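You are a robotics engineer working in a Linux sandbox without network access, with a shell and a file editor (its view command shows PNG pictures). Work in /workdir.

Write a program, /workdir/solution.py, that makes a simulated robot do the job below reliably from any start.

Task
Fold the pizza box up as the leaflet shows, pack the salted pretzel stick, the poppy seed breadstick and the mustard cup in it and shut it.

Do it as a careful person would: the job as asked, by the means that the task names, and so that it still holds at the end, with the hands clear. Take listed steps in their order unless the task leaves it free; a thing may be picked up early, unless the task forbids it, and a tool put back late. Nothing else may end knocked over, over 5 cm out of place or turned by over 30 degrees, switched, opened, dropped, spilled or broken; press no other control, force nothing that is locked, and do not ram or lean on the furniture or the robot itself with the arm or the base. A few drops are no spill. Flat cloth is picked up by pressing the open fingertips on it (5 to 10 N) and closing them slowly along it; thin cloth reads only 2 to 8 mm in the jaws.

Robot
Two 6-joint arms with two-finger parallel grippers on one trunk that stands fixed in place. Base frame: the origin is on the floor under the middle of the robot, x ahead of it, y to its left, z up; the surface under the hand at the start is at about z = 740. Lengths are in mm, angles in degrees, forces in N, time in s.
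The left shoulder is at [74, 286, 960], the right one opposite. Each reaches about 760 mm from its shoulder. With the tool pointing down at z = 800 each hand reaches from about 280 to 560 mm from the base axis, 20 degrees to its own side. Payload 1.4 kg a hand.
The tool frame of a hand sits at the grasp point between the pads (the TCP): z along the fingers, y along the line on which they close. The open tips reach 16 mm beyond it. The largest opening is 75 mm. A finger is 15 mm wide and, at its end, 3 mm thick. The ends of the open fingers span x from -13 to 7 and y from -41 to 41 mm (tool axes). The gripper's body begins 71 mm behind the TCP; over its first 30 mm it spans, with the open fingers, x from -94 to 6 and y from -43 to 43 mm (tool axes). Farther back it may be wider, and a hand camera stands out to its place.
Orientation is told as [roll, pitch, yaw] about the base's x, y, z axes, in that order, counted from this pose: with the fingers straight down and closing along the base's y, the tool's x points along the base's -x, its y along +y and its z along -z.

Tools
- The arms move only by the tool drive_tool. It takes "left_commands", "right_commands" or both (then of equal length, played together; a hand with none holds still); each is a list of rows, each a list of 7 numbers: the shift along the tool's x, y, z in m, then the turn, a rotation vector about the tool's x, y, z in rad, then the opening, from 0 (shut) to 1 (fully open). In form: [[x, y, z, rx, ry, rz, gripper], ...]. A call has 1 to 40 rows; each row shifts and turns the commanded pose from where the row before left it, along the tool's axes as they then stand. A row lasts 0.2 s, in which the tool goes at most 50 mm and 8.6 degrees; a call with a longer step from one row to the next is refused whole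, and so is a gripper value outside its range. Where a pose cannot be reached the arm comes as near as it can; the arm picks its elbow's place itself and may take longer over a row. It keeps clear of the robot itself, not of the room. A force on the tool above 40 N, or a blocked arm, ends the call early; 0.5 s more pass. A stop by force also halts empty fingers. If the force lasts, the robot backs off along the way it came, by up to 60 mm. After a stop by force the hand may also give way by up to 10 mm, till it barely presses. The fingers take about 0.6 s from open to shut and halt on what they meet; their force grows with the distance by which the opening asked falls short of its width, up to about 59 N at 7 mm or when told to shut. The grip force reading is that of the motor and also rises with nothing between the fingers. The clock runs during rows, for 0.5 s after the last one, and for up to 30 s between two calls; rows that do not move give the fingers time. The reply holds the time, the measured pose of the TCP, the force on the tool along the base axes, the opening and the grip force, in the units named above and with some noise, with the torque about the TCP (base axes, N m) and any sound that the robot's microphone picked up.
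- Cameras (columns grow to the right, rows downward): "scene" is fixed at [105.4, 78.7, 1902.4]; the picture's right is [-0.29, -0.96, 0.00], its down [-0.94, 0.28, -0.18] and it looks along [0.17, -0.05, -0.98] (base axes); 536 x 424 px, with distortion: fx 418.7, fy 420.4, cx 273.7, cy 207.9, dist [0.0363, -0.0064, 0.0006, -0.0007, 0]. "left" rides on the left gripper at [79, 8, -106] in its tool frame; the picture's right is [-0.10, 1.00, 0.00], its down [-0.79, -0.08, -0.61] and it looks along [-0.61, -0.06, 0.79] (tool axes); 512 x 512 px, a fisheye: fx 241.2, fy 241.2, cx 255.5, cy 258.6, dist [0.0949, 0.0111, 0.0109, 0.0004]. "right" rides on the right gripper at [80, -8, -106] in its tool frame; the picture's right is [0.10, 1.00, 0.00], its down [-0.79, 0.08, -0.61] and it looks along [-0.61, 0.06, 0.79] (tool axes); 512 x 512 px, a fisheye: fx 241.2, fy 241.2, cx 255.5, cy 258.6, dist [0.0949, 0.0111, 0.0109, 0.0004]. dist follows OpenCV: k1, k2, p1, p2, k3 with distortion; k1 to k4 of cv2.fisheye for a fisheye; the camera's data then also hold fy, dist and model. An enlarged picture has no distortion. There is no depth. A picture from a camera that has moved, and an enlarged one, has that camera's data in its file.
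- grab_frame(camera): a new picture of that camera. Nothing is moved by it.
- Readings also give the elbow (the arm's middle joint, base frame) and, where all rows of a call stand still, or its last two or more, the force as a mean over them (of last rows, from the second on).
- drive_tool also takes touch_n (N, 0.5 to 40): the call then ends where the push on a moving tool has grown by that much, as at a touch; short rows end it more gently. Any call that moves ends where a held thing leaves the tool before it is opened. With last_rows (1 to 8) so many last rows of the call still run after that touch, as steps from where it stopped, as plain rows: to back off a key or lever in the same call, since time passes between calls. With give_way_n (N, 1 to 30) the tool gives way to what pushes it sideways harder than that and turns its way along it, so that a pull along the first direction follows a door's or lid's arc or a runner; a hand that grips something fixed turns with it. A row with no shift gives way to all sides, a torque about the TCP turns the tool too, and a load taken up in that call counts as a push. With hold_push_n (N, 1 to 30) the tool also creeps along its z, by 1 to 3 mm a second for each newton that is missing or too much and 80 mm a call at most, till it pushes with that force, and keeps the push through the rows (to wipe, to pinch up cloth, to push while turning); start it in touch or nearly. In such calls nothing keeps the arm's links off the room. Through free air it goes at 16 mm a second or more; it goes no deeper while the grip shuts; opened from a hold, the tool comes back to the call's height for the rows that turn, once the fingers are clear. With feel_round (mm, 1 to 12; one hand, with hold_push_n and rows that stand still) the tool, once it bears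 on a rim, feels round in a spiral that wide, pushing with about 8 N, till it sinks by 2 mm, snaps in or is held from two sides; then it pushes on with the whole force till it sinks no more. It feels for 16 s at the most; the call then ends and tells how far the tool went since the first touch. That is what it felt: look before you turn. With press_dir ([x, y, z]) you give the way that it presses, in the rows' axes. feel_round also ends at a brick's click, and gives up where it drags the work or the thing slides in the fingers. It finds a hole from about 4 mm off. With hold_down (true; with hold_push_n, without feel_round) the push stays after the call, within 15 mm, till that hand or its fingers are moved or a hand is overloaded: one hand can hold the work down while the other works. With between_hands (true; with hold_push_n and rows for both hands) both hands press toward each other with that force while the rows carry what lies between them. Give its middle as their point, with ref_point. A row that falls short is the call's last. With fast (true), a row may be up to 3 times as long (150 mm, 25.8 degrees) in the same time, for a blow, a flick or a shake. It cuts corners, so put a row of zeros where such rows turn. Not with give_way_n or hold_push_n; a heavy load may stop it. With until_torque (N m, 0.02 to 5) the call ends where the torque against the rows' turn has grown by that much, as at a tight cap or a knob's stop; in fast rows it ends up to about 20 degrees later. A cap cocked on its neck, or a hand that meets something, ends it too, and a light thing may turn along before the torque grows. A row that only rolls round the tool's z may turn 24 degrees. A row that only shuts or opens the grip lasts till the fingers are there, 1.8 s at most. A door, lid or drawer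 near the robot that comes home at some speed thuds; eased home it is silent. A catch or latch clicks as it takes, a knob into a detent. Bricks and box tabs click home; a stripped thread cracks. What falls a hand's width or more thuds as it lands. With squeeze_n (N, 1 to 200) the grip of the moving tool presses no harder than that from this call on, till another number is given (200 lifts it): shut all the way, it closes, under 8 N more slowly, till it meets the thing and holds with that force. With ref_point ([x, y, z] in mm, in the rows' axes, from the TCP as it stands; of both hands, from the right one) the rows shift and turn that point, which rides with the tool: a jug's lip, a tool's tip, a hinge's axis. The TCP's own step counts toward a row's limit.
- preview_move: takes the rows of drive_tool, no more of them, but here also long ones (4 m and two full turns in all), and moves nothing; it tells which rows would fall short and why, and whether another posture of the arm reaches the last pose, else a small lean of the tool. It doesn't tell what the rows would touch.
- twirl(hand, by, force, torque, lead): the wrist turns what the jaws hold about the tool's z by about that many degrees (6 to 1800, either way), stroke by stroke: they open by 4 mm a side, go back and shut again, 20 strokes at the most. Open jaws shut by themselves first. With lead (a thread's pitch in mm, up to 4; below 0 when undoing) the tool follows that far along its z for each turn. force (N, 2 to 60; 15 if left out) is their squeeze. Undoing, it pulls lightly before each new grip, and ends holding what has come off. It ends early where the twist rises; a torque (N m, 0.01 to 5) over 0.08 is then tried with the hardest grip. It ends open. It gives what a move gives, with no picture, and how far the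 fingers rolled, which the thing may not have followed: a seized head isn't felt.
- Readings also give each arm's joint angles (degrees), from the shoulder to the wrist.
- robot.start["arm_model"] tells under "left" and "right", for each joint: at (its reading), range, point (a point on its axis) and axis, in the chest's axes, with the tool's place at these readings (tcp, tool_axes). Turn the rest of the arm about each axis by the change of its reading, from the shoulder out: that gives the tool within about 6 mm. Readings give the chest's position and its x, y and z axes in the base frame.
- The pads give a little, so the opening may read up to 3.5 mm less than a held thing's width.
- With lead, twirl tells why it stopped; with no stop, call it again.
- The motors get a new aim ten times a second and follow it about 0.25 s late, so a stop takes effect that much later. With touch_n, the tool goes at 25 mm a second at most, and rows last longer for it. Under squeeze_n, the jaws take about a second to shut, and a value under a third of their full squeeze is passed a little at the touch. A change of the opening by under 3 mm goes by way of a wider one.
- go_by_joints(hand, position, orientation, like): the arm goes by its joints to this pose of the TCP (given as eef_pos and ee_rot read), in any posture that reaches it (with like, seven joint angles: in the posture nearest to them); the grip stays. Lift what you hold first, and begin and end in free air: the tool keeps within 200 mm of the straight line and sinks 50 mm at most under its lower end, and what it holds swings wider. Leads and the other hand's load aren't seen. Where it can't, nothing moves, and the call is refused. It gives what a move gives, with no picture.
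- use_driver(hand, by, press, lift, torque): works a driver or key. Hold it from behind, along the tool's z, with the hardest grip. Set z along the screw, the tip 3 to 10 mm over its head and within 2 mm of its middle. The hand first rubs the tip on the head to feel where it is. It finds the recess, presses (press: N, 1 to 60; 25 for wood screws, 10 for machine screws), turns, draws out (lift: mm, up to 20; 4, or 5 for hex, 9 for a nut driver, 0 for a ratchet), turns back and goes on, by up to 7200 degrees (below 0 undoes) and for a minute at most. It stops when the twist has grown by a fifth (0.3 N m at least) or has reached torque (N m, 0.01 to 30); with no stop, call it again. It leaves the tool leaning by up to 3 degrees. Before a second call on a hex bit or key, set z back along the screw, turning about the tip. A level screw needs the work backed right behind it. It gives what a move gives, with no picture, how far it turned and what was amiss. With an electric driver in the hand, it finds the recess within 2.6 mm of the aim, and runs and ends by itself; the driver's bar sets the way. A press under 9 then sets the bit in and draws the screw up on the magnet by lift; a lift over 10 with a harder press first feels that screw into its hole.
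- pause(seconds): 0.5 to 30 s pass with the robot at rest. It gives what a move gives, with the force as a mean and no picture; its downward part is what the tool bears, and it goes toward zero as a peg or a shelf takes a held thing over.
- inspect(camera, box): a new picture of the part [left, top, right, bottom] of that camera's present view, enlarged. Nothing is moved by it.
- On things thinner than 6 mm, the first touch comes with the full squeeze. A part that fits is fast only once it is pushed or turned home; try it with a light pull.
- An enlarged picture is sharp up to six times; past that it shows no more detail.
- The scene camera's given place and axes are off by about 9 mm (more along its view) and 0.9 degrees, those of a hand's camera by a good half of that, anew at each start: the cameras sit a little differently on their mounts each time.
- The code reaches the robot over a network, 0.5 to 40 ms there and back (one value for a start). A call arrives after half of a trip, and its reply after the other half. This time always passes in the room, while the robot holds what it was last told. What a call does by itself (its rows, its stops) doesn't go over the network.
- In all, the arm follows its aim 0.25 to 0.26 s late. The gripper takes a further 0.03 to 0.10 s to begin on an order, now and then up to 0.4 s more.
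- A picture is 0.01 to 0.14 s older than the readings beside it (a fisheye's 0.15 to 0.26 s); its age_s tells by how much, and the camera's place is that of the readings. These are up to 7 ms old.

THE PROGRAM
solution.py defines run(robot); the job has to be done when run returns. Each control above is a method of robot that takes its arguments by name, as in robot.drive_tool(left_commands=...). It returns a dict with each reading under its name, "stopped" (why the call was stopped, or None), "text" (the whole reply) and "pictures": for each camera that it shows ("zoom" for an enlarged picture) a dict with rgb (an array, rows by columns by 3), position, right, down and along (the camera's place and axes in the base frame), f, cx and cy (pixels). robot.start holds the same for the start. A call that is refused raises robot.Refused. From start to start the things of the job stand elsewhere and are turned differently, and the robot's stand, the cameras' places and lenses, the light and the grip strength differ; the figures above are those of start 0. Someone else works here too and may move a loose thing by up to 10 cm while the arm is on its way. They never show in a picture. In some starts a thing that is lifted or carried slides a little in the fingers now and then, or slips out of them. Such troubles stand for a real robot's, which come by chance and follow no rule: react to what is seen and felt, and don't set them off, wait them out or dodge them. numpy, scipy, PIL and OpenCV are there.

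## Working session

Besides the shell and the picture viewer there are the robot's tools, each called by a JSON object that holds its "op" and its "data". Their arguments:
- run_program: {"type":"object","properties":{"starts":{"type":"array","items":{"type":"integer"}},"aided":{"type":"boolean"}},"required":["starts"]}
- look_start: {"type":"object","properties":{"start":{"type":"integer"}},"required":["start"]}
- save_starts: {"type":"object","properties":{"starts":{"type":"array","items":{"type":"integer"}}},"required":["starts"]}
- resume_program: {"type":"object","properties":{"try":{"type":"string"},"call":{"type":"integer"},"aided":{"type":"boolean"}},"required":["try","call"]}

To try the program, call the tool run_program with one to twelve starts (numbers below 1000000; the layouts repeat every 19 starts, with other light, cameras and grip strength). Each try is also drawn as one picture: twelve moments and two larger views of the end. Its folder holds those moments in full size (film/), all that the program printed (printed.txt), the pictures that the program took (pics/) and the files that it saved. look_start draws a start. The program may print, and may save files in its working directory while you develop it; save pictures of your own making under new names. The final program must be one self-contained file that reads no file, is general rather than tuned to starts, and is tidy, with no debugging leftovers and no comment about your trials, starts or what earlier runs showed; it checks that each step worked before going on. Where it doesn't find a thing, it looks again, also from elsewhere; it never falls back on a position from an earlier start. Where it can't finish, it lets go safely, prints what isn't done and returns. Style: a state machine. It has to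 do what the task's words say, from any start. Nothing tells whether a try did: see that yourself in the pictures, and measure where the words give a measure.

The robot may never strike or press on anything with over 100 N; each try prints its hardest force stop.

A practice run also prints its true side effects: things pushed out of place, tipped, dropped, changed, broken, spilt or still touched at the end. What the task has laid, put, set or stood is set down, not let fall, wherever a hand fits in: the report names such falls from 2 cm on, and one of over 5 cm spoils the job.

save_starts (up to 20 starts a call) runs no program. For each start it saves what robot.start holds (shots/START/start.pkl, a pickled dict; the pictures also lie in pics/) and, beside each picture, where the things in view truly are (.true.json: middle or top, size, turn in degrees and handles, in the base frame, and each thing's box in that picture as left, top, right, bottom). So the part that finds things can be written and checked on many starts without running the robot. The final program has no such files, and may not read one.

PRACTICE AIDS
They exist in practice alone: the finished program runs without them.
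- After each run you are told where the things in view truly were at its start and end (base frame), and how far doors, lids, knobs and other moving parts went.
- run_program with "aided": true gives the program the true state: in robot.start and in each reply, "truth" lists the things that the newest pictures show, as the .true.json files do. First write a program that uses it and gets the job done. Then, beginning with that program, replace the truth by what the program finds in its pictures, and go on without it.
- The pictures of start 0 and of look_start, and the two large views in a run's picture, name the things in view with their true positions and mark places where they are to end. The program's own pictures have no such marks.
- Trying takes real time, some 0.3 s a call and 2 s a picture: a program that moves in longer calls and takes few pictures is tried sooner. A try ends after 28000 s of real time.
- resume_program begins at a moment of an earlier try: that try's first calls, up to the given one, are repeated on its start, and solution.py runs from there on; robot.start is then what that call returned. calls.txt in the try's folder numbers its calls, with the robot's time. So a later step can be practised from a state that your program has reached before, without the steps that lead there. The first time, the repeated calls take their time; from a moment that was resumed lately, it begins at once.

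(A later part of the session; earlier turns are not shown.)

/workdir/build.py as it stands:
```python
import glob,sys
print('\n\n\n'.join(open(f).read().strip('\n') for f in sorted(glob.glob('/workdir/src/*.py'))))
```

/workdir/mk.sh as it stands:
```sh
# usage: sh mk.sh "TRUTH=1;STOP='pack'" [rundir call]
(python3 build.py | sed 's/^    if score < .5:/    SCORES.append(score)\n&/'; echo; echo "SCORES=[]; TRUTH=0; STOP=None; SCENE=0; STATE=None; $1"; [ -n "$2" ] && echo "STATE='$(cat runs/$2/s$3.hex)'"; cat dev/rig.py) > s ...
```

View /workdir/m.png

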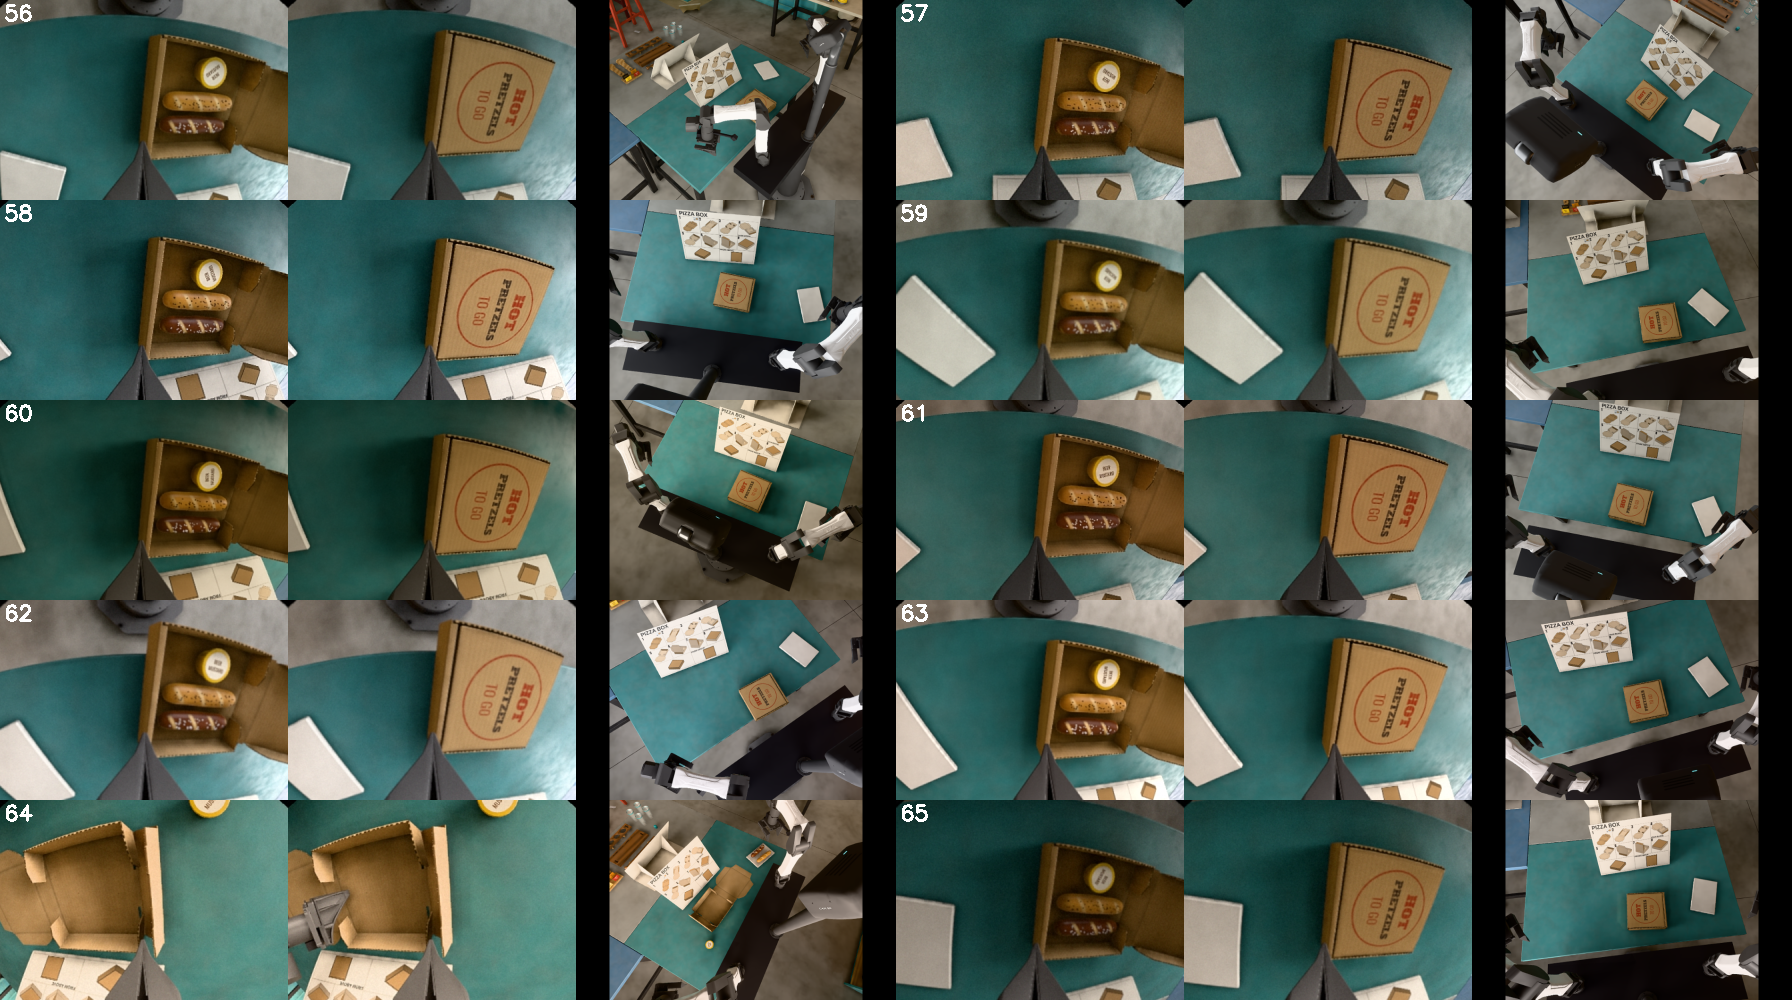

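{"op": "run_program", "data": {"starts": [66,67,68,69,70,71,72,73,74,83]}}

```text
start 66: the program ran to its end; ended at 830 s after 677 calls; force stops 0; side effects: none; picture: runs/095_start66/film.png
truly, at the start (base frame, mm): pizza box middle [359.0, -74.0, 741.0], turned 17.0 degrees; salted pretzel stick middle [396.0, -432.0, 766.0], turned 116.0 degrees; pizza box inside top [358.0, -73.0, 743.0], turned 17.0 degrees; poppy seed breadstick middle [460.0, -403.0, 766.0], turned 111.0 degrees; mustard cup middle [321.0, 397.0, 755.0], turned 51.0 degrees; pizza box back wall middle [321.0, 47.0, 741.0], turned to -0.0 degrees (shut 90.0, open 0.0); pizza box left back ear middle [205.0, 11.0, 741.0], turned to 0.0 degrees (shut 90.0, open 0.0); pizza box left front ear middle [280.0, -232.0, 741.0], turned to -0.0 degrees (shut 90.0, open 0.0); pizza box lid middle [285.0, 164.0, 741.0], turned to 0.0 degrees (shut 90.0, open 0.0); pizza box front wall middle [397.0, -196.0, 741.0], turned to -0.0 degrees (shut 90.0, open 0.0); pizza box wall top middle [405.0, -223.0, 741.0], turned to -0.0 degrees (shut 90.0, open 0.0); pizza box inner wall middle [414.0, -250.0, 741.0], turned to 0.0 degrees (shut 90.0, open 0.0); pizza box left lid wing middle [177.0, 134.0, 741.0], turned to 0.0 degrees (shut 90.0, open 0.0); pizza box left side middle [242.0, -110.0, 741.0], turned to 0.0 degrees (shut 90.0, open 0.0); pizza box right back ear middle [438.0, 83.0, 741.0], turned to 0.0 degrees (shut 90.0, open 0.0); pizza box right lid wing middle [391.0, 200.0, 741.0], turned to 0.0 degrees (shut 90.0, open 0.0)
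truly, at the end (base frame, mm): pizza box middle [386.0, -59.0, 741.0], turned -4.0 degrees; pizza box inside top [386.0, -57.0, 743.0], turned -4.0 degrees; white serving board middle [429.0, -417.0, 746.0], turned 24.0 degrees; pizza box wall top middle [379.0, -157.0, 793.0], turned to 87.3 degrees (shut 90.0, open 0.0); pizza box left front ear middle [311.0, -152.0, 767.0], turned to 89.6 degrees (shut 90.0, open 0.0); pizza box front wall middle [378.0, -161.0, 767.0], turned to 89.4 degrees (shut 90.0, open 0.0); pizza box inner wall middle [379.0, -153.0, 768.0], turned to 91.9 degrees (shut 90.0, open 0.0); pizza box lid flap middle [379.0, -149.0, 770.0], turned to 86.9 degrees (shut 90.0, open 0.0)
truly, parts that move: pizza box back wall turns from 90 (shut) to 0 (open) degrees: -0 at the start, -3.4 to 90.6 on the way, 87.5 at the end; pizza box left back ear turns from 90 (shut) to 0 (open) degrees: 0 at the start, -0.8 to 154.5 on the way, 89.5 at the end; pizza box left front ear turns from 90 (shut) to 0 (open) degrees: -0 at the start, -0.8 to 141.8 on the way, 89.6 at the end; pizza box lid turns from 90 (shut) to 0 (open) degrees: 0 at the start, -2 to 92.9 on the way, 92.9 at the end; pizza box front wall turns from 90 (shut) to 0 (open) degrees: -0 at the start, -0 to 92.4 on the way, 89.4 at the end; pizza box wall top turns from 90 (shut) to 0 (open) degrees: -0 at the start, -0 to 96.5 on the way, 87.3 at the end; pizza box inner wall turns from 90 (shut) to 0 (open) degrees: 0 at the start, 0 to 110.6 on the way, 91.9 at the end; pizza box left lid wing turns from 90 (shut) to 0 (open) degrees: 0 at the start, -0.3 to 150.2 on the way, 88.3 at the end

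start 67: the program ran to its end; ended at 788 s after 631 calls; force stops 0; side effects: none; picture: runs/095_start67/film.png
truly, at the start (base frame, mm): pizza box middle [449.0, -63.0, 741.0], turned -14.0 degrees; salted pretzel stick middle [525.0, -443.0, 766.0], turned 113.0 degrees; pizza box inside top [449.0, -61.0, 743.0], turned -14.0 degrees; poppy seed breadstick middle [590.0, -417.0, 766.0], turned 108.0 degrees; mustard cup middle [461.0, 394.0, 755.0], turned -53.0 degrees; pizza box left side middle [330.0, -33.0, 741.0], turned to 0.0 degrees (shut 90.0, open 0.0); pizza box left back ear middle [361.0, 90.0, 741.0], turned to 0.0 degrees (shut 90.0, open 0.0); pizza box left front ear middle [300.0, -157.0, 741.0], turned to -0.0 degrees (shut 90.0, open 0.0); pizza box back wall middle [480.0, 60.0, 741.0], turned to -0.0 degrees (shut 90.0, open 0.0); pizza box left lid wing middle [402.0, 209.0, 741.0], turned to 0.0 degrees (shut 90.0, open 0.0); pizza box front wall middle [418.0, -186.0, 741.0], turned to -0.0 degrees (shut 90.0, open 0.0); pizza box lid middle [510.0, 179.0, 741.0], turned to 0.0 degrees (shut 90.0, open 0.0); pizza box wall top middle [411.0, -214.0, 741.0], turned to -0.0 degrees (shut 90.0, open 0.0); pizza box inner wall middle [404.0, -242.0, 741.0], turned to 0.0 degrees (shut 90.0, open 0.0); pizza box right side middle [567.0, -93.0, 741.0], turned to 0.0 degrees (shut 90.0, open 0.0); white serving board middle [557.0, -430.0, 746.0], turned 21.0 degrees
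truly, at the end (base frame, mm): pizza box middle [381.0, -54.0, 741.0], turned -5.0 degrees; pizza box inside top [381.0, -52.0, 743.0], turned -5.0 degrees; pizza box wall top middle [373.0, -152.0, 793.0], turned to 88.9 degrees (shut 90.0, open 0.0); white serving board middle [557.0, -430.0, 746.0], turned 21.0 degrees; pizza box front wall middle [373.0, -156.0, 767.0], turned to 89.4 degrees (shut 90.0, open 0.0); pizza box inner wall middle [374.0, -148.0, 768.0], turned to 90.3 degrees (shut 90.0, open 0.0); pizza box lid flap middle [374.0, -144.0, 771.0], turned to 87.2 degrees (shut 90.0, open 0.0)
truly, parts that move: pizza box left side turns from 90 (shut) to 0 (open) degrees: 0 at the start, 0 to 135.9 on the way, 89.3 at the end; pizza box left back ear turns from 90 (shut) to 0 (open) degrees: 0 at the start, -2.8 to 153.4 on the way, 89.5 at the end; pizza box left front ear turns from 90 (shut) to 0 (open) degrees: -0 at the start, -2.8 to 139.5 on the way, 89.6 at the end; pizza box back wall turns from 90 (shut) to 0 (open) degrees: -0 at the start, -3.4 to 90.5 on the way, 87.5 at the end; pizza box left lid wing turns from 90 (shut) to 0 (open) degrees: 0 at the start, 0 to 150.1 on the way, 88.2 at the end; pizza box front wall turns from 90 (shut) to 0 (open) degrees: -0 at the start, -0 to 92.6 on the way, 89.4 at the end; pizza box lid turns from 90 (shut) to 0 (open) degrees: 0 at the start, -1.9 to 92.5 on the way, 92.5 at the end; pizza box wall top turns from 90 (shut) to 0 (open) degrees: -0 at the start, -0 to 97.1 on the way, 88.9 at the end

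start 68: the program ran to its end; ended at 782 s after 623 calls; force stops 0; side effects: none; picture: runs/095_start68/film.png
truly, at the start (base frame, mm): pizza box middle [409.0, 7.0, 741.0], turned 16.0 degrees; salted pretzel stick middle [393.0, -417.0, 766.0], turned 133.0 degrees; pizza box inside top [408.0, 8.0, 743.0], turned 16.0 degrees; poppy seed breadstick middle [446.0, -371.0, 766.0], turned 128.0 degrees; mustard cup middle [575.0, 519.0, 755.0], turned 124.0 degrees; pizza box back wall middle [373.0, 129.0, 741.0], turned to -0.0 degrees (shut 90.0, open 0.0); pizza box left back ear middle [256.0, 94.0, 741.0], turned to 0.0 degrees (shut 90.0, open 0.0); pizza box lid middle [339.0, 246.0, 741.0], turned to 0.0 degrees (shut 90.0, open 0.0); pizza box left lid wing middle [231.0, 218.0, 741.0], turned to 0.0 degrees (shut 90.0, open 0.0); pizza box left front ear middle [327.0, -150.0, 741.0], turned to -0.0 degrees (shut 90.0, open 0.0); pizza box left side middle [292.0, -28.0, 741.0], turned to 0.0 degrees (shut 90.0, open 0.0); pizza box inner wall middle [461.0, -171.0, 741.0], turned to 0.0 degrees (shut 90.0, open 0.0); pizza box wall top middle [453.0, -143.0, 741.0], turned to -0.0 degrees (shut 90.0, open 0.0); pizza box front wall middle [445.0, -116.0, 741.0], turned to -0.0 degrees (shut 90.0, open 0.0); pizza box right back ear middle [491.0, 162.0, 741.0], turned to 0.0 degrees (shut 90.0, open 0.0); pizza box right lid wing middle [446.0, 281.0, 741.0], turned to 0.0 degrees (shut 90.0, open 0.0)
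truly, at the end (base frame, mm): pizza box middle [373.0, -66.0, 741.0], turned -5.0 degrees; pizza box inside top [373.0, -65.0, 743.0], turned -5.0 degrees; white serving board middle [419.0, -394.0, 746.0], turned 41.0 degrees; pizza box wall top middle [364.0, -164.0, 793.0], turned to 89.9 degrees (shut 90.0, open 0.0); pizza box front wall middle [363.0, -168.0, 767.0], turned to 89.4 degrees (shut 90.0, open 0.0); pizza box inner wall middle [364.0, -161.0, 767.0], turned to 89.3 degrees (shut 90.0, open 0.0); pizza box lid flap middle [364.0, -156.0, 772.0], turned to 87.3 degrees (shut 90.0, open 0.0)
truly, parts that move: pizza box back wall turns from 90 (shut) to 0 (open) degrees: -0 at the start, -3.5 to 90.5 on the way, 87.5 at the end; pizza box left back ear turns from 90 (shut) to 0 (open) degrees: 0 at the start, -5.5 to 154.1 on the way, 89.4 at the end; pizza box lid turns from 90 (shut) to 0 (open) degrees: 0 at the start, -2 to 92.4 on the way, 92.4 at the end; pizza box left lid wing turns from 90 (shut) to 0 (open) degrees: 0 at the start, 0 to 150 on the way, 88.1 at the end; pizza box left front ear turns from 90 (shut) to 0 (open) degrees: -0 at the start, -5.5 to 136.7 on the way, 89.6 at the end; pizza box left side turns from 90 (shut) to 0 (open) degrees: 0 at the start, 0 to 137.3 on the way, 89.3 at the end; pizza box inner wall turns from 90 (shut) to 0 (open) degrees: 0 at the start, 0 to 109.8 on the way, 89.3 at the end; pizza box wall top turns from 90 (shut) to 0 (open) degrees: -0 at the start, -0 to 99.1 on the way, 89.9 at the end

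start 69: the program ran to its end; ended at 650 s after 573 calls; force stops 1, the hardest at 40 N; side effects: none; picture: runs/095_start69/film.png
truly, at the start (base frame, mm): pizza box middle [417.0, -61.0, 741.0], turned 6.0 degrees; salted pretzel stick middle [316.0, -386.0, 766.0], turned 55.0 degrees; pizza box inside top [417.0, -59.0, 743.0], turned 6.0 degrees; poppy seed breadstick middle [372.0, -429.0, 766.0], turned 50.0 degrees; mustard cup middle [230.0, 421.0, 755.0], turned 170.0 degrees; pizza box left back ear middle [283.0, 53.0, 741.0], turned to 0.0 degrees (shut 90.0, open 0.0); pizza box left lid wing middle [281.0, 179.0, 741.0], turned to 0.0 degrees (shut 90.0, open 0.0); pizza box left side middle [296.0, -73.0, 741.0], turned to 0.0 degrees (shut 90.0, open 0.0); pizza box back wall middle [405.0, 66.0, 741.0], turned to -0.0 degrees (shut 90.0, open 0.0); pizza box left front ear middle [309.0, -200.0, 741.0], turned to -0.0 degrees (shut 90.0, open 0.0); pizza box lid middle [393.0, 187.0, 741.0], turned to 0.0 degrees (shut 90.0, open 0.0); pizza box wall top middle [433.0, -217.0, 741.0], turned to -0.0 degrees (shut 90.0, open 0.0); pizza box front wall middle [430.0, -188.0, 741.0], turned to -0.0 degrees (shut 90.0, open 0.0); pizza box inner wall middle [436.0, -245.0, 741.0], turned to 0.0 degrees (shut 90.0, open 0.0); white serving board middle [344.0, -408.0, 746.0], turned -37.0 degrees; pizza box right back ear middle [526.0, 77.0, 741.0], turned to 0.0 degrees (shut 90.0, open 0.0)
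truly, at the end (base frame, mm): pizza box middle [383.0, -73.0, 741.0], turned -1.0 degrees; salted pretzel stick middle [316.0, -386.0, 766.0], turned 55.0 degrees; pizza box inside top [383.0, -71.0, 743.0], turned -1.0 degrees; poppy seed breadstick middle [372.0, -429.0, 766.0], turned 50.0 degrees; mustard cup middle [230.0, 421.0, 755.0], turned 170.0 degrees; white serving board middle [344.0, -408.0, 746.0], turned -37.0 degrees; pizza box lid flap middle [391.0, 294.0, 742.0], turned to 1.1 degrees (shut 90.0, open 0.0); pizza box wall top middle [380.0, -207.0, 785.0], turned to 22.2 degrees (shut 90.0, open 0.0); pizza box inner wall middle [380.0, -186.0, 801.0], turned to 75.2 degrees (shut 90.0, open 0.0); pizza box left lid wing middle [276.0, 182.0, 742.0], turned to 0.1 degrees (shut 90.0, open 0.0); pizza box left front ear middle [308.0, -175.0, 772.0], turned to 79.8 degrees (shut 90.0, open 0.0); pizza box front wall middle [380.0, -190.0, 762.0], turned to 52.2 degrees (shut 90.0, open 0.0); pizza box lid middle [389.0, 176.0, 741.0], turned to -0.0 degrees (shut 90.0, open 0.0)
truly, parts that move: pizza box left back ear turns from 90 (shut) to 0 (open) degrees: 0 at the start, -3.1 to 153.7 on the way, 89.4 at the end; pizza box left lid wing turns from 90 (shut) to 0 (open) degrees: 0 at the start, 0 to 0.1 on the way, 0.1 at the end; pizza box left side turns from 90 (shut) to 0 (open) degrees: 0 at the start, 0 to 136.1 on the way, 80.1 at the end; pizza box back wall turns from 90 (shut) to 0 (open) degrees: -0 at the start, -5 to 16.2 on the way, 0 at the end; pizza box left front ear turns from 90 (shut) to 0 (open) degrees: -0 at the start, -3.1 to 138.5 on the way, 79.8 at the end; pizza box lid turns from 90 (shut) to 0 (open) degrees: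 0 at the start, -2.2 to 4.9 on the way, -0 at the end; pizza box wall top turns from 90 (shut) to 0 (open) degrees: -0 at the start, -5.1 to 95.4 on the way, 22.2 at the end; pizza box front wall turns from 90 (shut) to 0 (open) degrees: -0 at the start, -0 to 93.4 on the way, 52.2 at the end
Stopped: could not roll the inner wall over. Not done: folding the front wall over the ears; folding the back wall; folding the lid's wings; folding the lid's flap; packing the box; shutting the lid.

start 70: the program ran to its end; ended at 777 s after 605 calls; force stops 0; side effects: none; picture: runs/095_start70/film.png
truly, at the start (base frame, mm): pizza box middle [492.0, -154.0, 741.0], turned -2.0 degrees; salted pretzel stick middle [476.0, -443.0, 766.0], turned 28.0 degrees; pizza box inside top [492.0, -153.0, 743.0], turned -2.0 degrees; poppy seed breadstick middle [507.0, -505.0, 766.0], turned 23.0 degrees; mustard cup middle [592.0, 375.0, 755.0], turned 114.0 degrees; pizza box left front ear middle [366.0, -278.0, 741.0], turned to -0.0 degrees (shut 90.0, open 0.0); pizza box left side middle [370.0, -150.0, 741.0], turned to 0.0 degrees (shut 90.0, open 0.0); pizza box front wall middle [488.0, -282.0, 741.0], turned to -0.0 degrees (shut 90.0, open 0.0); pizza box wall top middle [487.0, -311.0, 741.0], turned to -0.0 degrees (shut 90.0, open 0.0); pizza box left back ear middle [374.0, -24.0, 741.0], turned to 0.0 degrees (shut 90.0, open 0.0); pizza box left lid wing middle [388.0, 102.0, 741.0], turned to 0.0 degrees (shut 90.0, open 0.0); pizza box inner wall middle [486.0, -339.0, 741.0], turned to 0.0 degrees (shut 90.0, open 0.0); pizza box back wall middle [496.0, -27.0, 741.0], turned to -0.0 degrees (shut 90.0, open 0.0); pizza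 box lid middle [500.0, 95.0, 741.0], turned to 0.0 degrees (shut 90.0, open 0.0); white serving board middle [491.0, -474.0, 746.0], turned -64.0 degrees; pizza box right front ear middle [610.0, -286.0, 741.0], turned to -0.0 degrees (shut 90.0, open 0.0)
truly, at the end (base frame, mm): pizza box middle [376.0, -57.0, 741.0], turned -5.0 degrees; pizza box inside top [376.0, -56.0, 743.0], turned -5.0 degrees; white serving board middle [491.0, -473.0, 746.0], turned -64.0 degrees; pizza box wall top middle [367.0, -155.0, 793.0], turned to 87.8 degrees (shut 90.0, open 0.0); pizza box front wall middle [367.0, -159.0, 767.0], turned to 89.4 degrees (shut 90.0, open 0.0); pizza box inner wall middle [368.0, -152.0, 768.0], turned to 91.4 degrees (shut 90.0, open 0.0); pizza box lid flap middle [368.0, -147.0, 770.0], turned to 86.9 degrees (shut 90.0, open 0.0)
truly, parts that move: pizza box left front ear turns from 90 (shut) to 0 (open) degrees: -0 at the start, -3.3 to 140.5 on the way, 89.6 at the end; pizza box left side turns from 90 (shut) to 0 (open) degrees: 0 at the start, 0 to 136.2 on the way, 89.3 at the end; pizza box front wall turns from 90 (shut) to 0 (open) degrees: -0 at the start, -0 to 93.3 on the way, 89.4 at the end; pizza box wall top turns from 90 (shut) to 0 (open) degrees: -0 at the start, -0 to 95.6 on the way, 87.8 at the end; pizza box left back ear turns from 90 (shut) to 0 (open) degrees: 0 at the start, -3.3 to 155.6 on the way, 89.5 at the end; pizza box left lid wing turns from 90 (shut) to 0 (open) degrees: 0 at the start, 0 to 149.3 on the way, 88.1 at the end; pizza box inner wall turns from 90 (shut) to 0 (open) degrees: 0 at the start, 0 to 110.3 on the way, 91.4 at the end; pizza box back wall turns from 90 (shut) to 0 (open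) degrees: -0 at the start, -3.5 to 90.5 on the way, 87.5 at the end

start 71: the program ran to its end; ended at 748 s after 617 calls; force stops 0; side effects: none; picture: runs/095_start71/film.png
truly, at the start (base frame, mm): pizza box middle [302.0, -114.0, 741.0], turned -3.0 degrees; salted pretzel stick middle [287.0, -486.0, 766.0], turned 143.0 degrees; pizza box inside top [302.0, -113.0, 743.0], turned -3.0 degrees; poppy seed breadstick middle [332.0, -432.0, 766.0], turned 138.0 degrees; mustard cup middle [400.0, 386.0, 755.0], turned -14.0 degrees; pizza box back wall middle [307.0, 13.0, 741.0], turned to -0.0 degrees (shut 90.0, open 0.0); pizza box left back ear middle [186.0, 18.0, 741.0], turned to 0.0 degrees (shut 90.0, open 0.0); pizza box lid middle [313.0, 135.0, 741.0], turned to 0.0 degrees (shut 90.0, open 0.0); pizza box right back ear middle [429.0, 7.0, 741.0], turned to 0.0 degrees (shut 90.0, open 0.0); pizza box left lid wing middle [201.0, 143.0, 741.0], turned to 0.0 degrees (shut 90.0, open 0.0); pizza box left side middle [180.0, -109.0, 741.0], turned to 0.0 degrees (shut 90.0, open 0.0); pizza box inner wall middle [293.0, -299.0, 741.0], turned to 0.0 degrees (shut 90.0, open 0.0); pizza box wall top middle [295.0, -270.0, 741.0], turned to -0.0 degrees (shut 90.0, open 0.0); pizza box right lid wing middle [425.0, 133.0, 741.0], turned to 0.0 degrees (shut 90.0, open 0.0); pizza box front wall middle [296.0, -241.0, 741.0], turned to -0.0 degrees (shut 90.0, open 0.0); white serving board middle [309.0, -459.0, 746.0], turned 51.0 degrees
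truly, at the end (base frame, mm): pizza box middle [380.0, -65.0, 741.0], turned -5.0 degrees; pizza box inside top [380.0, -64.0, 743.0], turned -5.0 degrees; white serving board middle [309.0, -458.0, 746.0], turned 51.0 degrees; pizza box wall top middle [371.0, -163.0, 793.0], turned to 84.6 degrees (shut 90.0, open 0.0); pizza box front wall middle [371.0, -167.0, 767.0], turned to 89.5 degrees (shut 90.0, open 0.0); pizza box inner wall middle [372.0, -160.0, 768.0], turned to 94.6 degrees (shut 90.0, open 0.0); pizza box lid flap middle [372.0, -155.0, 769.0], turned to 86.6 degrees (shut 90.0, open 0.0)
truly, parts that move: pizza box back wall turns from 90 (shut) to 0 (open) degrees: -0 at the start, -3.5 to 90.6 on the way, 87.6 at the end; pizza box left back ear turns from 90 (shut) to 0 (open) degrees: 0 at the start, -3.2 to 158.7 on the way, 89.6 at the end; pizza box lid turns from 90 (shut) to 0 (open) degrees: 0 at the start, -2.2 to 93.1 on the way, 93.1 at the end; pizza box right back ear turns from 90 (shut) to 0 (open) degrees: 0 at the start, -9.2 to 164.4 on the way, 89.6 at the end; pizza box left lid wing turns from 90 (shut) to 0 (open) degrees: 0 at the start, 0 to 150.2 on the way, 88.5 at the end; pizza box left side turns from 90 (shut) to 0 (open) degrees: 0 at the start, 0 to 136.1 on the way, 89.4 at the end; pizza box inner wall turns from 90 (shut) to 0 (open) degrees: 0 at the start, 0 to 109.3 on the way, 94.6 at the end; pizza box wall top turns from 90 (shut) to 0 (open) degrees: -0 at the start, -0 to 97.3 on the way, 84.6 at the end

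start 72: the program ran to its end; ended at 783 s after 609 calls; force stops 0; side effects: none; picture: runs/095_start72/film.png
truly, at the start (base frame, mm): pizza box middle [506.0, 108.0, 741.0], turned 180.0 degrees; salted pretzel stick middle [477.0, -492.0, 766.0], turned 171.0 degrees; pizza box inside top [506.0, 106.0, 743.0], turned 180.0 degrees; poppy seed breadstick middle [491.0, -424.0, 766.0], turned 166.0 degrees; mustard cup middle [382.0, 333.0, 755.0], turned -12.0 degrees; pizza box right side middle [384.0, 108.0, 741.0], turned to 0.0 degrees (shut 90.0, open 0.0); pizza box right back ear middle [384.0, -18.0, 741.0], turned to 0.0 degrees (shut 90.0, open 0.0); pizza box right front ear middle [384.0, 236.0, 741.0], turned to -0.0 degrees (shut 90.0, open 0.0); pizza box back wall middle [506.0, -19.0, 741.0], turned to -0.0 degrees (shut 90.0, open 0.0); pizza box front wall middle [506.0, 235.0, 741.0], turned to -0.0 degrees (shut 90.0, open 0.0); pizza box right lid wing middle [393.0, -144.0, 741.0], turned to 0.0 degrees (shut 90.0, open 0.0); pizza box wall top middle [506.0, 264.0, 741.0], turned to -0.0 degrees (shut 90.0, open 0.0); pizza box inner wall middle [506.0, 293.0, 741.0], turned to 0.0 degrees (shut 90.0, open 0.0); white serving board middle [484.0, -458.0, 746.0], turned 79.0 degrees; pizza box lid middle [505.0, -141.0, 741.0], turned to 0.0 degrees (shut 90.0, open 0.0); pizza box left side middle [628.0, 108.0, 741.0], turned to 0.0 degrees (shut 90.0, open 0.0)
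truly, at the end (base frame, mm): pizza box middle [382.0, 58.0, 741.0], turned -175.0 degrees; pizza box inside top [382.0, 56.0, 743.0], turned -175.0 degrees; white serving board middle [485.0, -456.0, 746.0], turned 79.0 degrees; pizza box wall top middle [373.0, 156.0, 793.0], turned to 87.4 degrees (shut 90.0, open 0.0); pizza box front wall middle [373.0, 159.0, 767.0], turned to 89.4 degrees (shut 90.0, open 0.0); pizza box inner wall middle [373.0, 152.0, 768.0], turned to 91.8 degrees (shut 90.0, open 0.0); pizza box lid flap middle [374.0, 148.0, 770.0], turned to 87.0 degrees (shut 90.0, open 0.0)
truly, parts that move: pizza box right side turns from 90 (shut) to 0 (open) degrees: 0 at the start, 0 to 136.2 on the way, 89.3 at the end; pizza box right back ear turns from 90 (shut) to 0 (open) degrees: 0 at the start, -3.3 to 154 on the way, 89.6 at the end; pizza box right front ear turns from 90 (shut) to 0 (open) degrees: -0 at the start, -3.3 to 138.9 on the way, 89.6 at the end; pizza box back wall turns from 90 (shut) to 0 (open) degrees: -0 at the start, -3.5 to 90.5 on the way, 87.5 at the end; pizza box front wall turns from 90 (shut) to 0 (open) degrees: -0 at the start, -0 to 93.2 on the way, 89.4 at the end; pizza box right lid wing turns from 90 (shut) to 0 (open) degrees: 0 at the start, 0 to 149.9 on the way, 88.3 at the end; pizza box wall top turns from 90 (shut) to 0 (open) degrees: -0 at the start, -0 to 96.4 on the way, 87.4 at the end; pizza box inner wall turns from 90 (shut) to 0 (open) degrees: 0 at the start, 0 to 109.3 on the way, 91.8 at the end

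start 73: the program ran to its end; ended at 775 s after 613 calls; force stops 0; side effects: none; picture: runs/095_start73/film.png
truly, at the start (base frame, mm): pizza box middle [516.0, -12.0, 741.0], turned 22.0 degrees; salted pretzel stick middle [536.0, -335.0, 766.0], turned -44.0 degrees; pizza box inside top [515.0, -10.0, 743.0], turned 22.0 degrees; poppy seed breadstick middle [485.0, -383.0, 766.0], turned -49.0 degrees; mustard cup middle [573.0, 496.0, 755.0], turned 165.0 degrees; pizza box left back ear middle [355.0, 60.0, 741.0], turned to 0.0 degrees (shut 90.0, open 0.0); pizza box left lid wing middle [317.0, 181.0, 741.0], turned to 0.0 degrees (shut 90.0, open 0.0); pizza box back wall middle [468.0, 106.0, 741.0], turned to -0.0 degrees (shut 90.0, open 0.0); pizza box lid middle [423.0, 219.0, 741.0], turned to 0.0 degrees (shut 90.0, open 0.0); pizza box left side middle [402.0, -58.0, 741.0], turned to 0.0 degrees (shut 90.0, open 0.0); pizza box lid flap middle [379.0, 328.0, 741.0], turned to 0.0 degrees (shut 90.0, open 0.0); pizza box right lid wing middle [526.0, 264.0, 741.0], turned to 0.0 degrees (shut 90.0, open 0.0); pizza box right back ear middle [582.0, 151.0, 741.0], turned to 0.0 degrees (shut 90.0, open 0.0); white serving board middle [510.0, -359.0, 746.0], turned -136.0 degrees; pizza box left front ear middle [450.0, -176.0, 741.0], turned to -0.0 degrees (shut 90.0, open 0.0); pizza box right side middle [629.0, 34.0, 741.0], turned to 0.0 degrees (shut 90.0, open 0.0)
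truly, at the end (base frame, mm): pizza box middle [375.0, -54.0, 741.0], turned -4.0 degrees; pizza box inside top [375.0, -52.0, 743.0], turned -4.0 degrees; white serving board middle [510.0, -360.0, 746.0], turned -136.0 degrees; pizza box wall top middle [368.0, -152.0, 793.0], turned to 85.0 degrees (shut 90.0, open 0.0); pizza box front wall middle [368.0, -155.0, 767.0], turned to 89.5 degrees (shut 90.0, open 0.0); pizza box inner wall middle [368.0, -148.0, 768.0], turned to 94.2 degrees (shut 90.0, open 0.0)
truly, parts that move: pizza box left back ear turns from 90 (shut) to 0 (open) degrees: 0 at the start, -4.2 to 154.1 on the way, 89.6 at the end; pizza box left lid wing turns from 90 (shut) to 0 (open) degrees: 0 at the start, 0 to 149 on the way, 87.9 at the end; pizza box back wall turns from 90 (shut) to 0 (open) degrees: -0 at the start, -3.5 to 90.5 on the way, 87.5 at the end; pizza box lid turns from 90 (shut) to 0 (open) degrees: 0 at the start, -2.1 to 92.4 on the way, 92.4 at the end; pizza box left side turns from 90 (shut) to 0 (open) degrees: 0 at the start, 0 to 136.6 on the way, 89.3 at the end; pizza box lid flap turns from 90 (shut) to 0 (open) degrees: 0 at the start, -21.8 to 120 on the way, 87.3 at the end; pizza box right lid wing turns from 90 (shut) to 0 (open) degrees: 0 at the start, -0.5 to 150 on the way, 88.5 at the end; pizza box right back ear turns from 90 (shut) to 0 (open) degrees: 0 at the start, -7.4 to 162.5 on the way, 89.6 at the end

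start 74: the program ran to its end; ended at 814 s after 640 calls; force stops 0; side effects: none; picture: runs/095_start74/film.png
truly, at the start (base frame, mm): pizza box middle [421.0, 33.0, 741.0], turned 168.0 degrees; salted pretzel stick middle [307.0, -532.0, 766.0], turned 152.0 degrees; pizza box inside top [420.0, 32.0, 743.0], turned 168.0 degrees; poppy seed breadstick middle [342.0, -471.0, 766.0], turned 147.0 degrees; mustard cup middle [348.0, 276.0, 755.0], turned 34.0 degrees; pizza box lid flap middle [343.0, -325.0, 741.0], turned to 0.0 degrees (shut 90.0, open 0.0); pizza box lid middle [368.0, -210.0, 741.0], turned to 0.0 degrees (shut 90.0, open 0.0); pizza box left lid wing middle [477.0, -238.0, 741.0], turned to 0.0 degrees (shut 90.0, open 0.0); pizza box right lid wing middle [258.0, -190.0, 741.0], turned to 0.0 degrees (shut 90.0, open 0.0); pizza box back wall middle [394.0, -91.0, 741.0], turned to -0.0 degrees (shut 90.0, open 0.0); pizza box right front ear middle [328.0, 184.0, 741.0], turned to -0.0 degrees (shut 90.0, open 0.0); pizza box left back ear middle [513.0, -116.0, 741.0], turned to 0.0 degrees (shut 90.0, open 0.0); pizza box right back ear middle [275.0, -65.0, 741.0], turned to 0.0 degrees (shut 90.0, open 0.0); white serving board middle [325.0, -502.0, 746.0], turned 60.0 degrees; pizza box inner wall middle [460.0, 214.0, 741.0], turned to 0.0 degrees (shut 90.0, open 0.0); pizza box wall top middle [454.0, 186.0, 741.0], turned to -0.0 degrees (shut 90.0, open 0.0)
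truly, at the end (base frame, mm): pizza box middle [393.0, 59.0, 741.0], turned -176.0 degrees; pizza box inside top [393.0, 58.0, 743.0], turned -176.0 degrees; white serving board middle [325.0, -501.0, 746.0], turned 60.0 degrees; pizza box wall top middle [385.0, 158.0, 793.0], turned to 89.0 degrees (shut 90.0, open 0.0); pizza box front wall middle [385.0, 161.0, 767.0], turned to 89.4 degrees (shut 90.0, open 0.0); pizza box inner wall middle [386.0, 154.0, 768.0], turned to 90.2 degrees (shut 90.0, open 0.0); pizza box lid flap middle [386.0, 149.0, 772.0], turned to 87.3 degrees (shut 90.0, open 0.0)
truly, parts that move: pizza box lid flap turns from 90 (shut) to 0 (open) degrees: 0 at the start, -22.6 to 119.8 on the way, 87.3 at the end; pizza box lid turns from 90 (shut) to 0 (open) degrees: 0 at the start, -1.9 to 92.3 on the way, 92.3 at the end; pizza box left lid wing turns from 90 (shut) to 0 (open) degrees: 0 at the start, -0.1 to 151.3 on the way, 88.2 at the end; pizza box right lid wing turns from 90 (shut) to 0 (open) degrees: 0 at the start, -0.5 to 149.3 on the way, 88 at the end; pizza box back wall turns from 90 (shut) to 0 (open) degrees: -0 at the start, -3.3 to 90.5 on the way, 87.5 at the end; pizza box right front ear turns from 90 (shut) to 0 (open) degrees: -0 at the start, -1.8 to 139.1 on the way, 89.6 at the end; pizza box left back ear turns from 90 (shut) to 0 (open) degrees: 0 at the start, -10 to 162 on the way, 89.5 at the end; pizza box right back ear turns from 90 (shut) to 0 (open) degrees: 0 at the start, -1.8 to 152 on the way, 89.4 at the end

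start 83: the program ran to its end; ended at 774 s after 603 calls; force stops 0; side effects: none; picture: runs/095_start83/film.png
truly, at the start (base frame, mm): pizza box middle [317.0, -1.0, 741.0], turned -177.0 degrees; salted pretzel stick middle [325.0, -538.0, 766.0], turned -107.0 degrees; pizza box inside top [317.0, -3.0, 743.0], turned -177.0 degrees; poppy seed breadstick middle [259.0, -516.0, 766.0], turned -112.0 degrees; mustard cup middle [292.0, 266.0, 755.0], turned 135.0 degrees; pizza box right side middle [195.0, -7.0, 741.0], turned to 0.0 degrees (shut 90.0, open 0.0); pizza box front wall middle [310.0, 126.0, 741.0], turned to -0.0 degrees (shut 90.0, open 0.0); pizza box right front ear middle [189.0, 121.0, 741.0], turned to -0.0 degrees (shut 90.0, open 0.0); pizza box wall top middle [309.0, 155.0, 741.0], turned to -0.0 degrees (shut 90.0, open 0.0); pizza box right lid wing middle [217.0, -259.0, 741.0], turned to 0.0 degrees (shut 90.0, open 0.0); pizza box back wall middle [323.0, -128.0, 741.0], turned to -0.0 degrees (shut 90.0, open 0.0); pizza box lid middle [329.0, -250.0, 741.0], turned to 0.0 degrees (shut 90.0, open 0.0); pizza box inner wall middle [308.0, 183.0, 741.0], turned to 0.0 degrees (shut 90.0, open 0.0); pizza box left side middle [439.0, 5.0, 741.0], turned to 0.0 degrees (shut 90.0, open 0.0); pizza box right back ear middle [201.0, -133.0, 741.0], turned to 0.0 degrees (shut 90.0, open 0.0); pizza box lid flap middle [334.0, -367.0, 741.0], turned to 0.0 degrees (shut 90.0, open 0.0)
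truly, at the end (base frame, mm): pizza box middle [385.0, 55.0, 741.0], turned -176.0 degrees; pizza box inside top [385.0, 53.0, 743.0], turned -176.0 degrees; white serving board middle [292.0, -527.0, 746.0], turned 161.0 degrees; pizza box wall top middle [378.0, 153.0, 793.0], turned to 89.2 degrees (shut 90.0, open 0.0); pizza box front wall middle [378.0, 157.0, 767.0], turned to 89.4 degrees (shut 90.0, open 0.0); pizza box inner wall middle [379.0, 150.0, 768.0], turned to 90.0 degrees (shut 90.0, open 0.0)
truly, parts that move: pizza box right side turns from 90 (shut) to 0 (open) degrees: 0 at the start, 0 to 135.9 on the way, 89.6 at the end; pizza box front wall turns from 90 (shut) to 0 (open) degrees: -0 at the start, -0 to 92.5 on the way, 89.4 at the end; pizza box right front ear turns from 90 (shut) to 0 (open) degrees: -0 at the start, -2.8 to 142.4 on the way, 89.6 at the end; pizza box wall top turns from 90 (shut) to 0 (open) degrees: -0 at the start, -0 to 103.5 on the way, 89.2 at the end; pizza box right lid wing turns from 90 (shut) to 0 (open) degrees: 0 at the start, -0.4 to 149.9 on the way, 88.2 at the end; pizza box back wall turns from 90 (shut) to 0 (open) degrees: -0 at the start, -3.5 to 90.5 on the way, 87.6 at the end; pizza box lid turns from 90 (shut) to 0 (open) degrees: 0 at the start, -2.1 to 94.4 on the way, 94.3 at the end; pizza box inner wall turns from 90 (shut) to 0 (open) degrees: 0 at the start, 0 to 110.3 on the way, 90 at the end
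```

```bash
cd /workdir; ls runs/095_start69/pics | grep png | tail -32 | tr '\n' ' '; sed -n '255,400p' runs/095_start69/calls.txt | grep -v preview | cut -c1-130 | head -100
```

```text
196_left.png 211_right.png 212_left.png 243_right.png 244_left.png 275_right.png 276_left.png 279_right.png 280_left.png 300_right.png 301_left.png 304_right.png 326_right.png 327_left.png 331_right.png 400_right.png 401_left.png 404_right.png 439_right.png 440_left.png 452_scene.png 455_right.png 456_left.png 470_right.png 471_left.png 474_right.png 547_right.png 548_left.png 551_right.png 608_right.png 609_left.png 612_right.png 256 328.8 s drive_tool
258 331.1 s drive_tool
259 337.6 s pause
261 339.5 s drive_tool
263 341.9 s drive_tool
265 344.8 s drive_tool
267 348.6 s drive_tool
268 348.6 s grab_frame
269 348.6 s grab_frame
271 353.2 s drive_tool
272 353.3 s grab_frame
274 358.2 s drive_tool
276 360.9 s drive_tool
278 363.2 s drive_tool
279 366.7 s pause
281 368.5 s drive_tool
283 369.4 s drive_tool
285 370.4 s drive_tool
286 376.9 s pause
288 380.3 s drive_tool
290 382.6 s drive_tool
292 384.8 s drive_tool
293 384.8 s grab_frame
294 384.8 s grab_frame
296 389.9 s drive_tool
297 389.9 s grab_frame
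299 395.2 s drive_tool
301 396.0 s drive_tool
303 396.9 s drive_tool
305 397.7 s drive_tool
307 398.4 s drive_tool
309 399.9 s drive_tool
311 400.6 s drive_tool
313 401.4 s drive_tool
315 402.8 s drive_tool
317 403.6 s drive_tool
319 404.3 s drive_tool
321 405.4 s drive_tool
323 406.1 s drive_tool
325 406.9 s drive_tool
327 408.2 s drive_tool
329 409.4 s drive_tool
331 410.2 s drive_tool
333 411.4 s drive_tool
335 412.2 s drive_tool
337 412.9 s drive_tool
339 414.2 s drive_tool
341 414.9 s drive_tool
343 415.7 s drive_tool
345 417.2 s drive_tool
346 419.8 s pause
348 422.7 s drive_tool
350 423.9 s drive_tool
352 425.9 s drive_tool
354 427.6 s drive_tool
356 431.0 s drive_tool
357 436.5 s pause
359 438.2 s drive_tool
361 440.6 s drive_tool
363 442.8 s drive_tool
364 442.8 s grab_frame
365 442.8 s grab_frame
367 448.6 s drive_tool
368 448.6 s grab_frame
370 454.0 s drive_tool
372 454.7 s drive_tool
374 455.7 s drive_tool
376 457.1 s drive_tool
378 458.6 s drive_tool
380 459.5 s drive_tool
382 460.3 s drive_tool
384 461.5 s drive_tool
386 462.3 s drive_tool
387 463.9 s go_by_joints
388 464.6 s go_by_joints
390 466.1 s drive_tool
392 467.0 s drive_tool
394 469.1 s drive_tool
396 470.1 s drive_tool
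398 472.2 s drive_tool
399 473.0 s go_by_joints
```

```bash
cd /workdir && cat > dev/pp.py <<'E'
# pp.py run cols name... -> m.png
import sys,cv2,numpy as np
r,cols=sys.argv[1],int(sys.argv[2]); T=[]
for n in sys.argv[3:]:
    t=cv2.imread(f'/workdir/runs/{r}/pics/{n}.png')[20:320,40:472].copy(); cv2.putText(t,n,(4,20),0,.6,(255,255,255),2); T.append(t)
T+=[0*T[0]]*(-len(T)%cols); cv2.imwrite('/workdir/m.png',np.vstack([np.hstack(T[i:i+cols]) for i in range(0,len(T),cols)]))
E
python3 dev/pp.py 095_start69 4 300_right 304_right 326_right 327_left 331_right 400_right 401_left 439_right 455_right 470_right 547_right 608_right; sh mk.sh "SCENE=1;STOP='fold_back_wall'"
```

```text
(no output)
```

View /workdir/m.png

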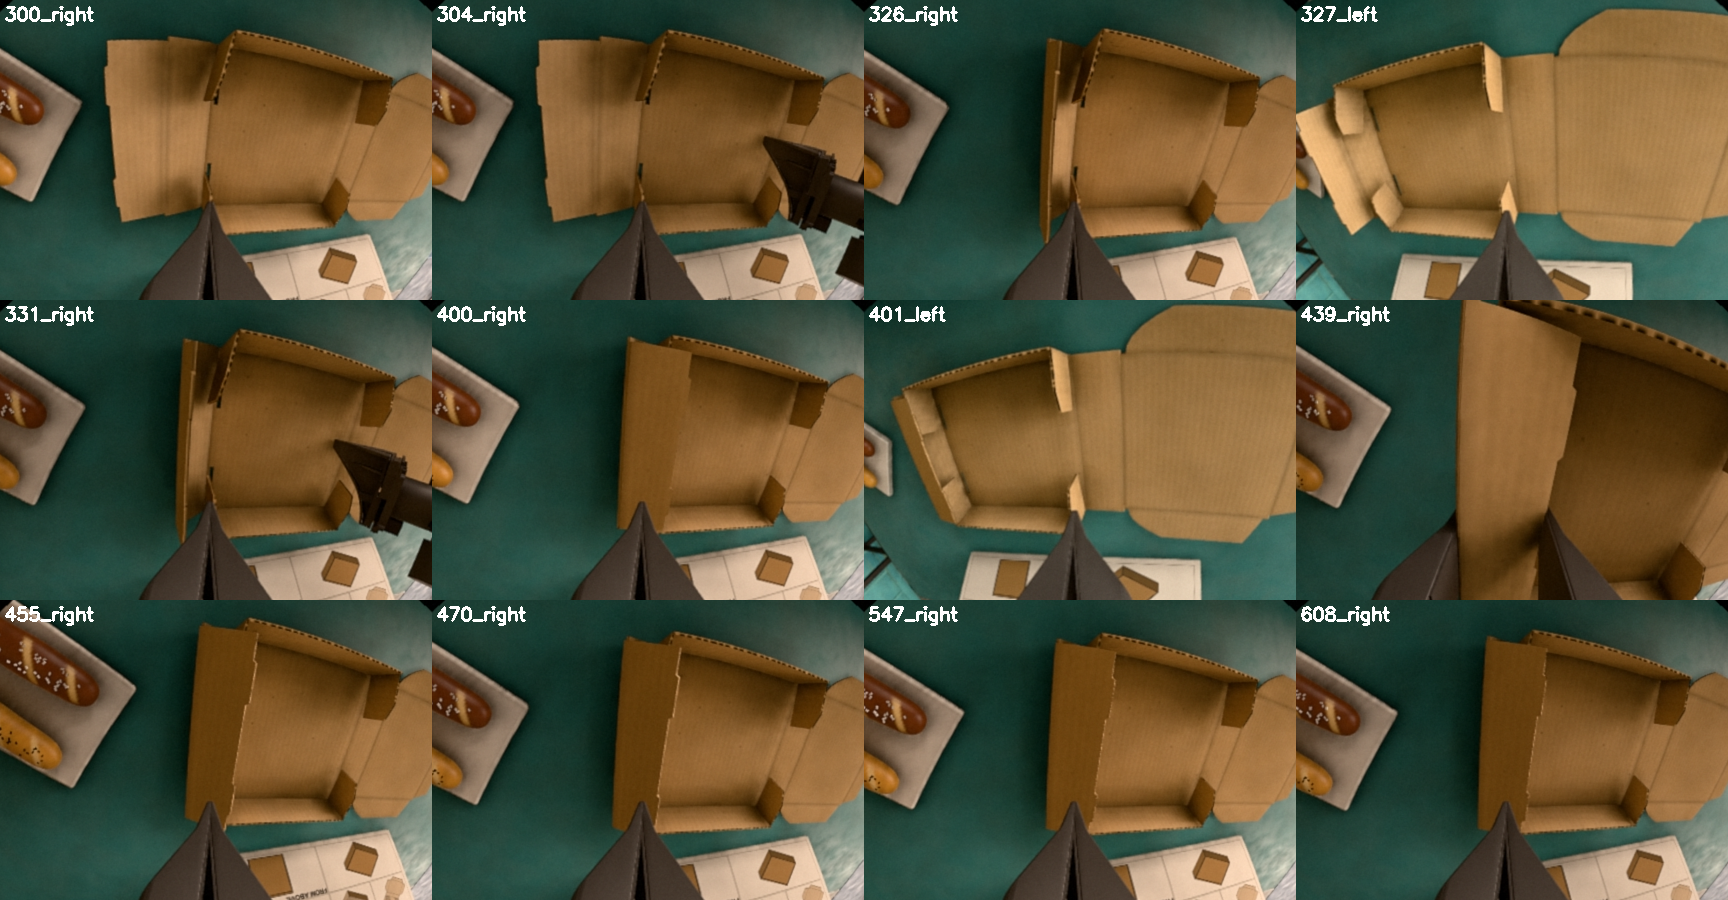

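{"op": "run_program", "data": {"starts": [69], "aided": true}}

```text
start 69: the program ran to its end; ended at 434 s after 372 calls; force stops 0; side effects: none; picture: runs/096_start69/film.png
truly, at the start (base frame, mm): pizza box middle [417.0, -61.0, 741.0], turned 6.0 degrees; salted pretzel stick middle [316.0, -386.0, 766.0], turned 55.0 degrees; pizza box inside top [417.0, -59.0, 743.0], turned 6.0 degrees; poppy seed breadstick middle [372.0, -429.0, 766.0], turned 50.0 degrees; mustard cup middle [230.0, 421.0, 755.0], turned 170.0 degrees; pizza box left back ear middle [283.0, 53.0, 741.0], turned to 0.0 degrees (shut 90.0, open 0.0); pizza box left lid wing middle [281.0, 179.0, 741.0], turned to 0.0 degrees (shut 90.0, open 0.0); pizza box left side middle [296.0, -73.0, 741.0], turned to 0.0 degrees (shut 90.0, open 0.0); pizza box back wall middle [405.0, 66.0, 741.0], turned to -0.0 degrees (shut 90.0, open 0.0); pizza box left front ear middle [309.0, -200.0, 741.0], turned to -0.0 degrees (shut 90.0, open 0.0); pizza box lid middle [393.0, 187.0, 741.0], turned to 0.0 degrees (shut 90.0, open 0.0); pizza box wall top middle [433.0, -217.0, 741.0], turned to -0.0 degrees (shut 90.0, open 0.0); pizza box front wall middle [430.0, -188.0, 741.0], turned to -0.0 degrees (shut 90.0, open 0.0); pizza box inner wall middle [436.0, -245.0, 741.0], turned to 0.0 degrees (shut 90.0, open 0.0); white serving board middle [344.0, -408.0, 746.0], turned -37.0 degrees; pizza box right back ear middle [526.0, 77.0, 741.0], turned to 0.0 degrees (shut 90.0, open 0.0)
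truly, at the end (base frame, mm): pizza box middle [385.0, -58.0, 741.0], turned -1.0 degrees; salted pretzel stick middle [316.0, -386.0, 766.0], turned 55.0 degrees; pizza box inside top [385.0, -56.0, 743.0], turned -1.0 degrees; poppy seed breadstick middle [372.0, -429.0, 766.0], turned 50.0 degrees; mustard cup middle [230.0, 421.0, 755.0], turned 170.0 degrees; pizza box wall top middle [384.0, -156.0, 793.0], turned to 90.2 degrees (shut 90.0, open 0.0); pizza box left back ear middle [318.0, 41.0, 767.0], turned to 91.3 degrees (shut 90.0, open 0.0); pizza box inner wall middle [384.0, -152.0, 767.0], turned to 89.0 degrees (shut 90.0, open 0.0); pizza box front wall middle [384.0, -160.0, 767.0], turned to 89.4 degrees (shut 90.0, open 0.0); pizza box back wall middle [387.0, 70.0, 742.0], turned to 0.0 degrees (shut 90.0, open 0.0); pizza box right back ear middle [455.0, 37.0, 767.0], turned to 94.7 degrees (shut 90.0, open 0.0); pizza box right front ear middle [451.0, -157.0, 767.0], turned to 89.6 degrees (shut 90.0, open 0.0); pizza box left front ear middle [316.0, -155.0, 767.0], turned to 89.6 degrees (shut 90.0, open 0.0); pizza box left side middle [288.0, -56.0, 767.0], turned to 89.2 degrees (shut 90.0, open 0.0); pizza box right side middle [482.0, -59.0, 767.0], turned to 89.2 degrees (shut 90.0, open 0.0); pizza box lid middle [388.0, 192.0, 742.0], turned to -0.0 degrees (shut 90.0, open 0.0)
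truly, parts that move: pizza box left back ear turns from 90 (shut) to 0 (open) degrees: 0 at the start, -3 to 155.5 on the way, 91.3 at the end; pizza box left lid wing turns from 90 (shut) to 0 (open) degrees: 0 at the start, 0 to 0 on the way, 0 at the end; pizza box left side turns from 90 (shut) to 0 (open) degrees: 0 at the start, 0 to 136 on the way, 89.2 at the end; pizza box back wall turns from 90 (shut) to 0 (open) degrees: -0 at the start, -3.2 to 0.3 on the way, 0 at the end; pizza box left front ear turns from 90 (shut) to 0 (open) degrees: -0 at the start, -3 to 141.8 on the way, 89.6 at the end; pizza box lid turns from 90 (shut) to 0 (open) degrees: 0 at the start, -0.2 to 0.2 on the way, -0 at the end; pizza box wall top turns from 90 (shut) to 0 (open) degrees: -0 at the start, -0 to 97.2 on the way, 90.2 at the end; pizza box front wall turns from 90 (shut) to 0 (open) degrees: -0 at the start, -0 to 92.5 on the way, 89.4 at the end
dict_values([1, 6, 4, 4]) t 434 cpu 15 clicks 2
```

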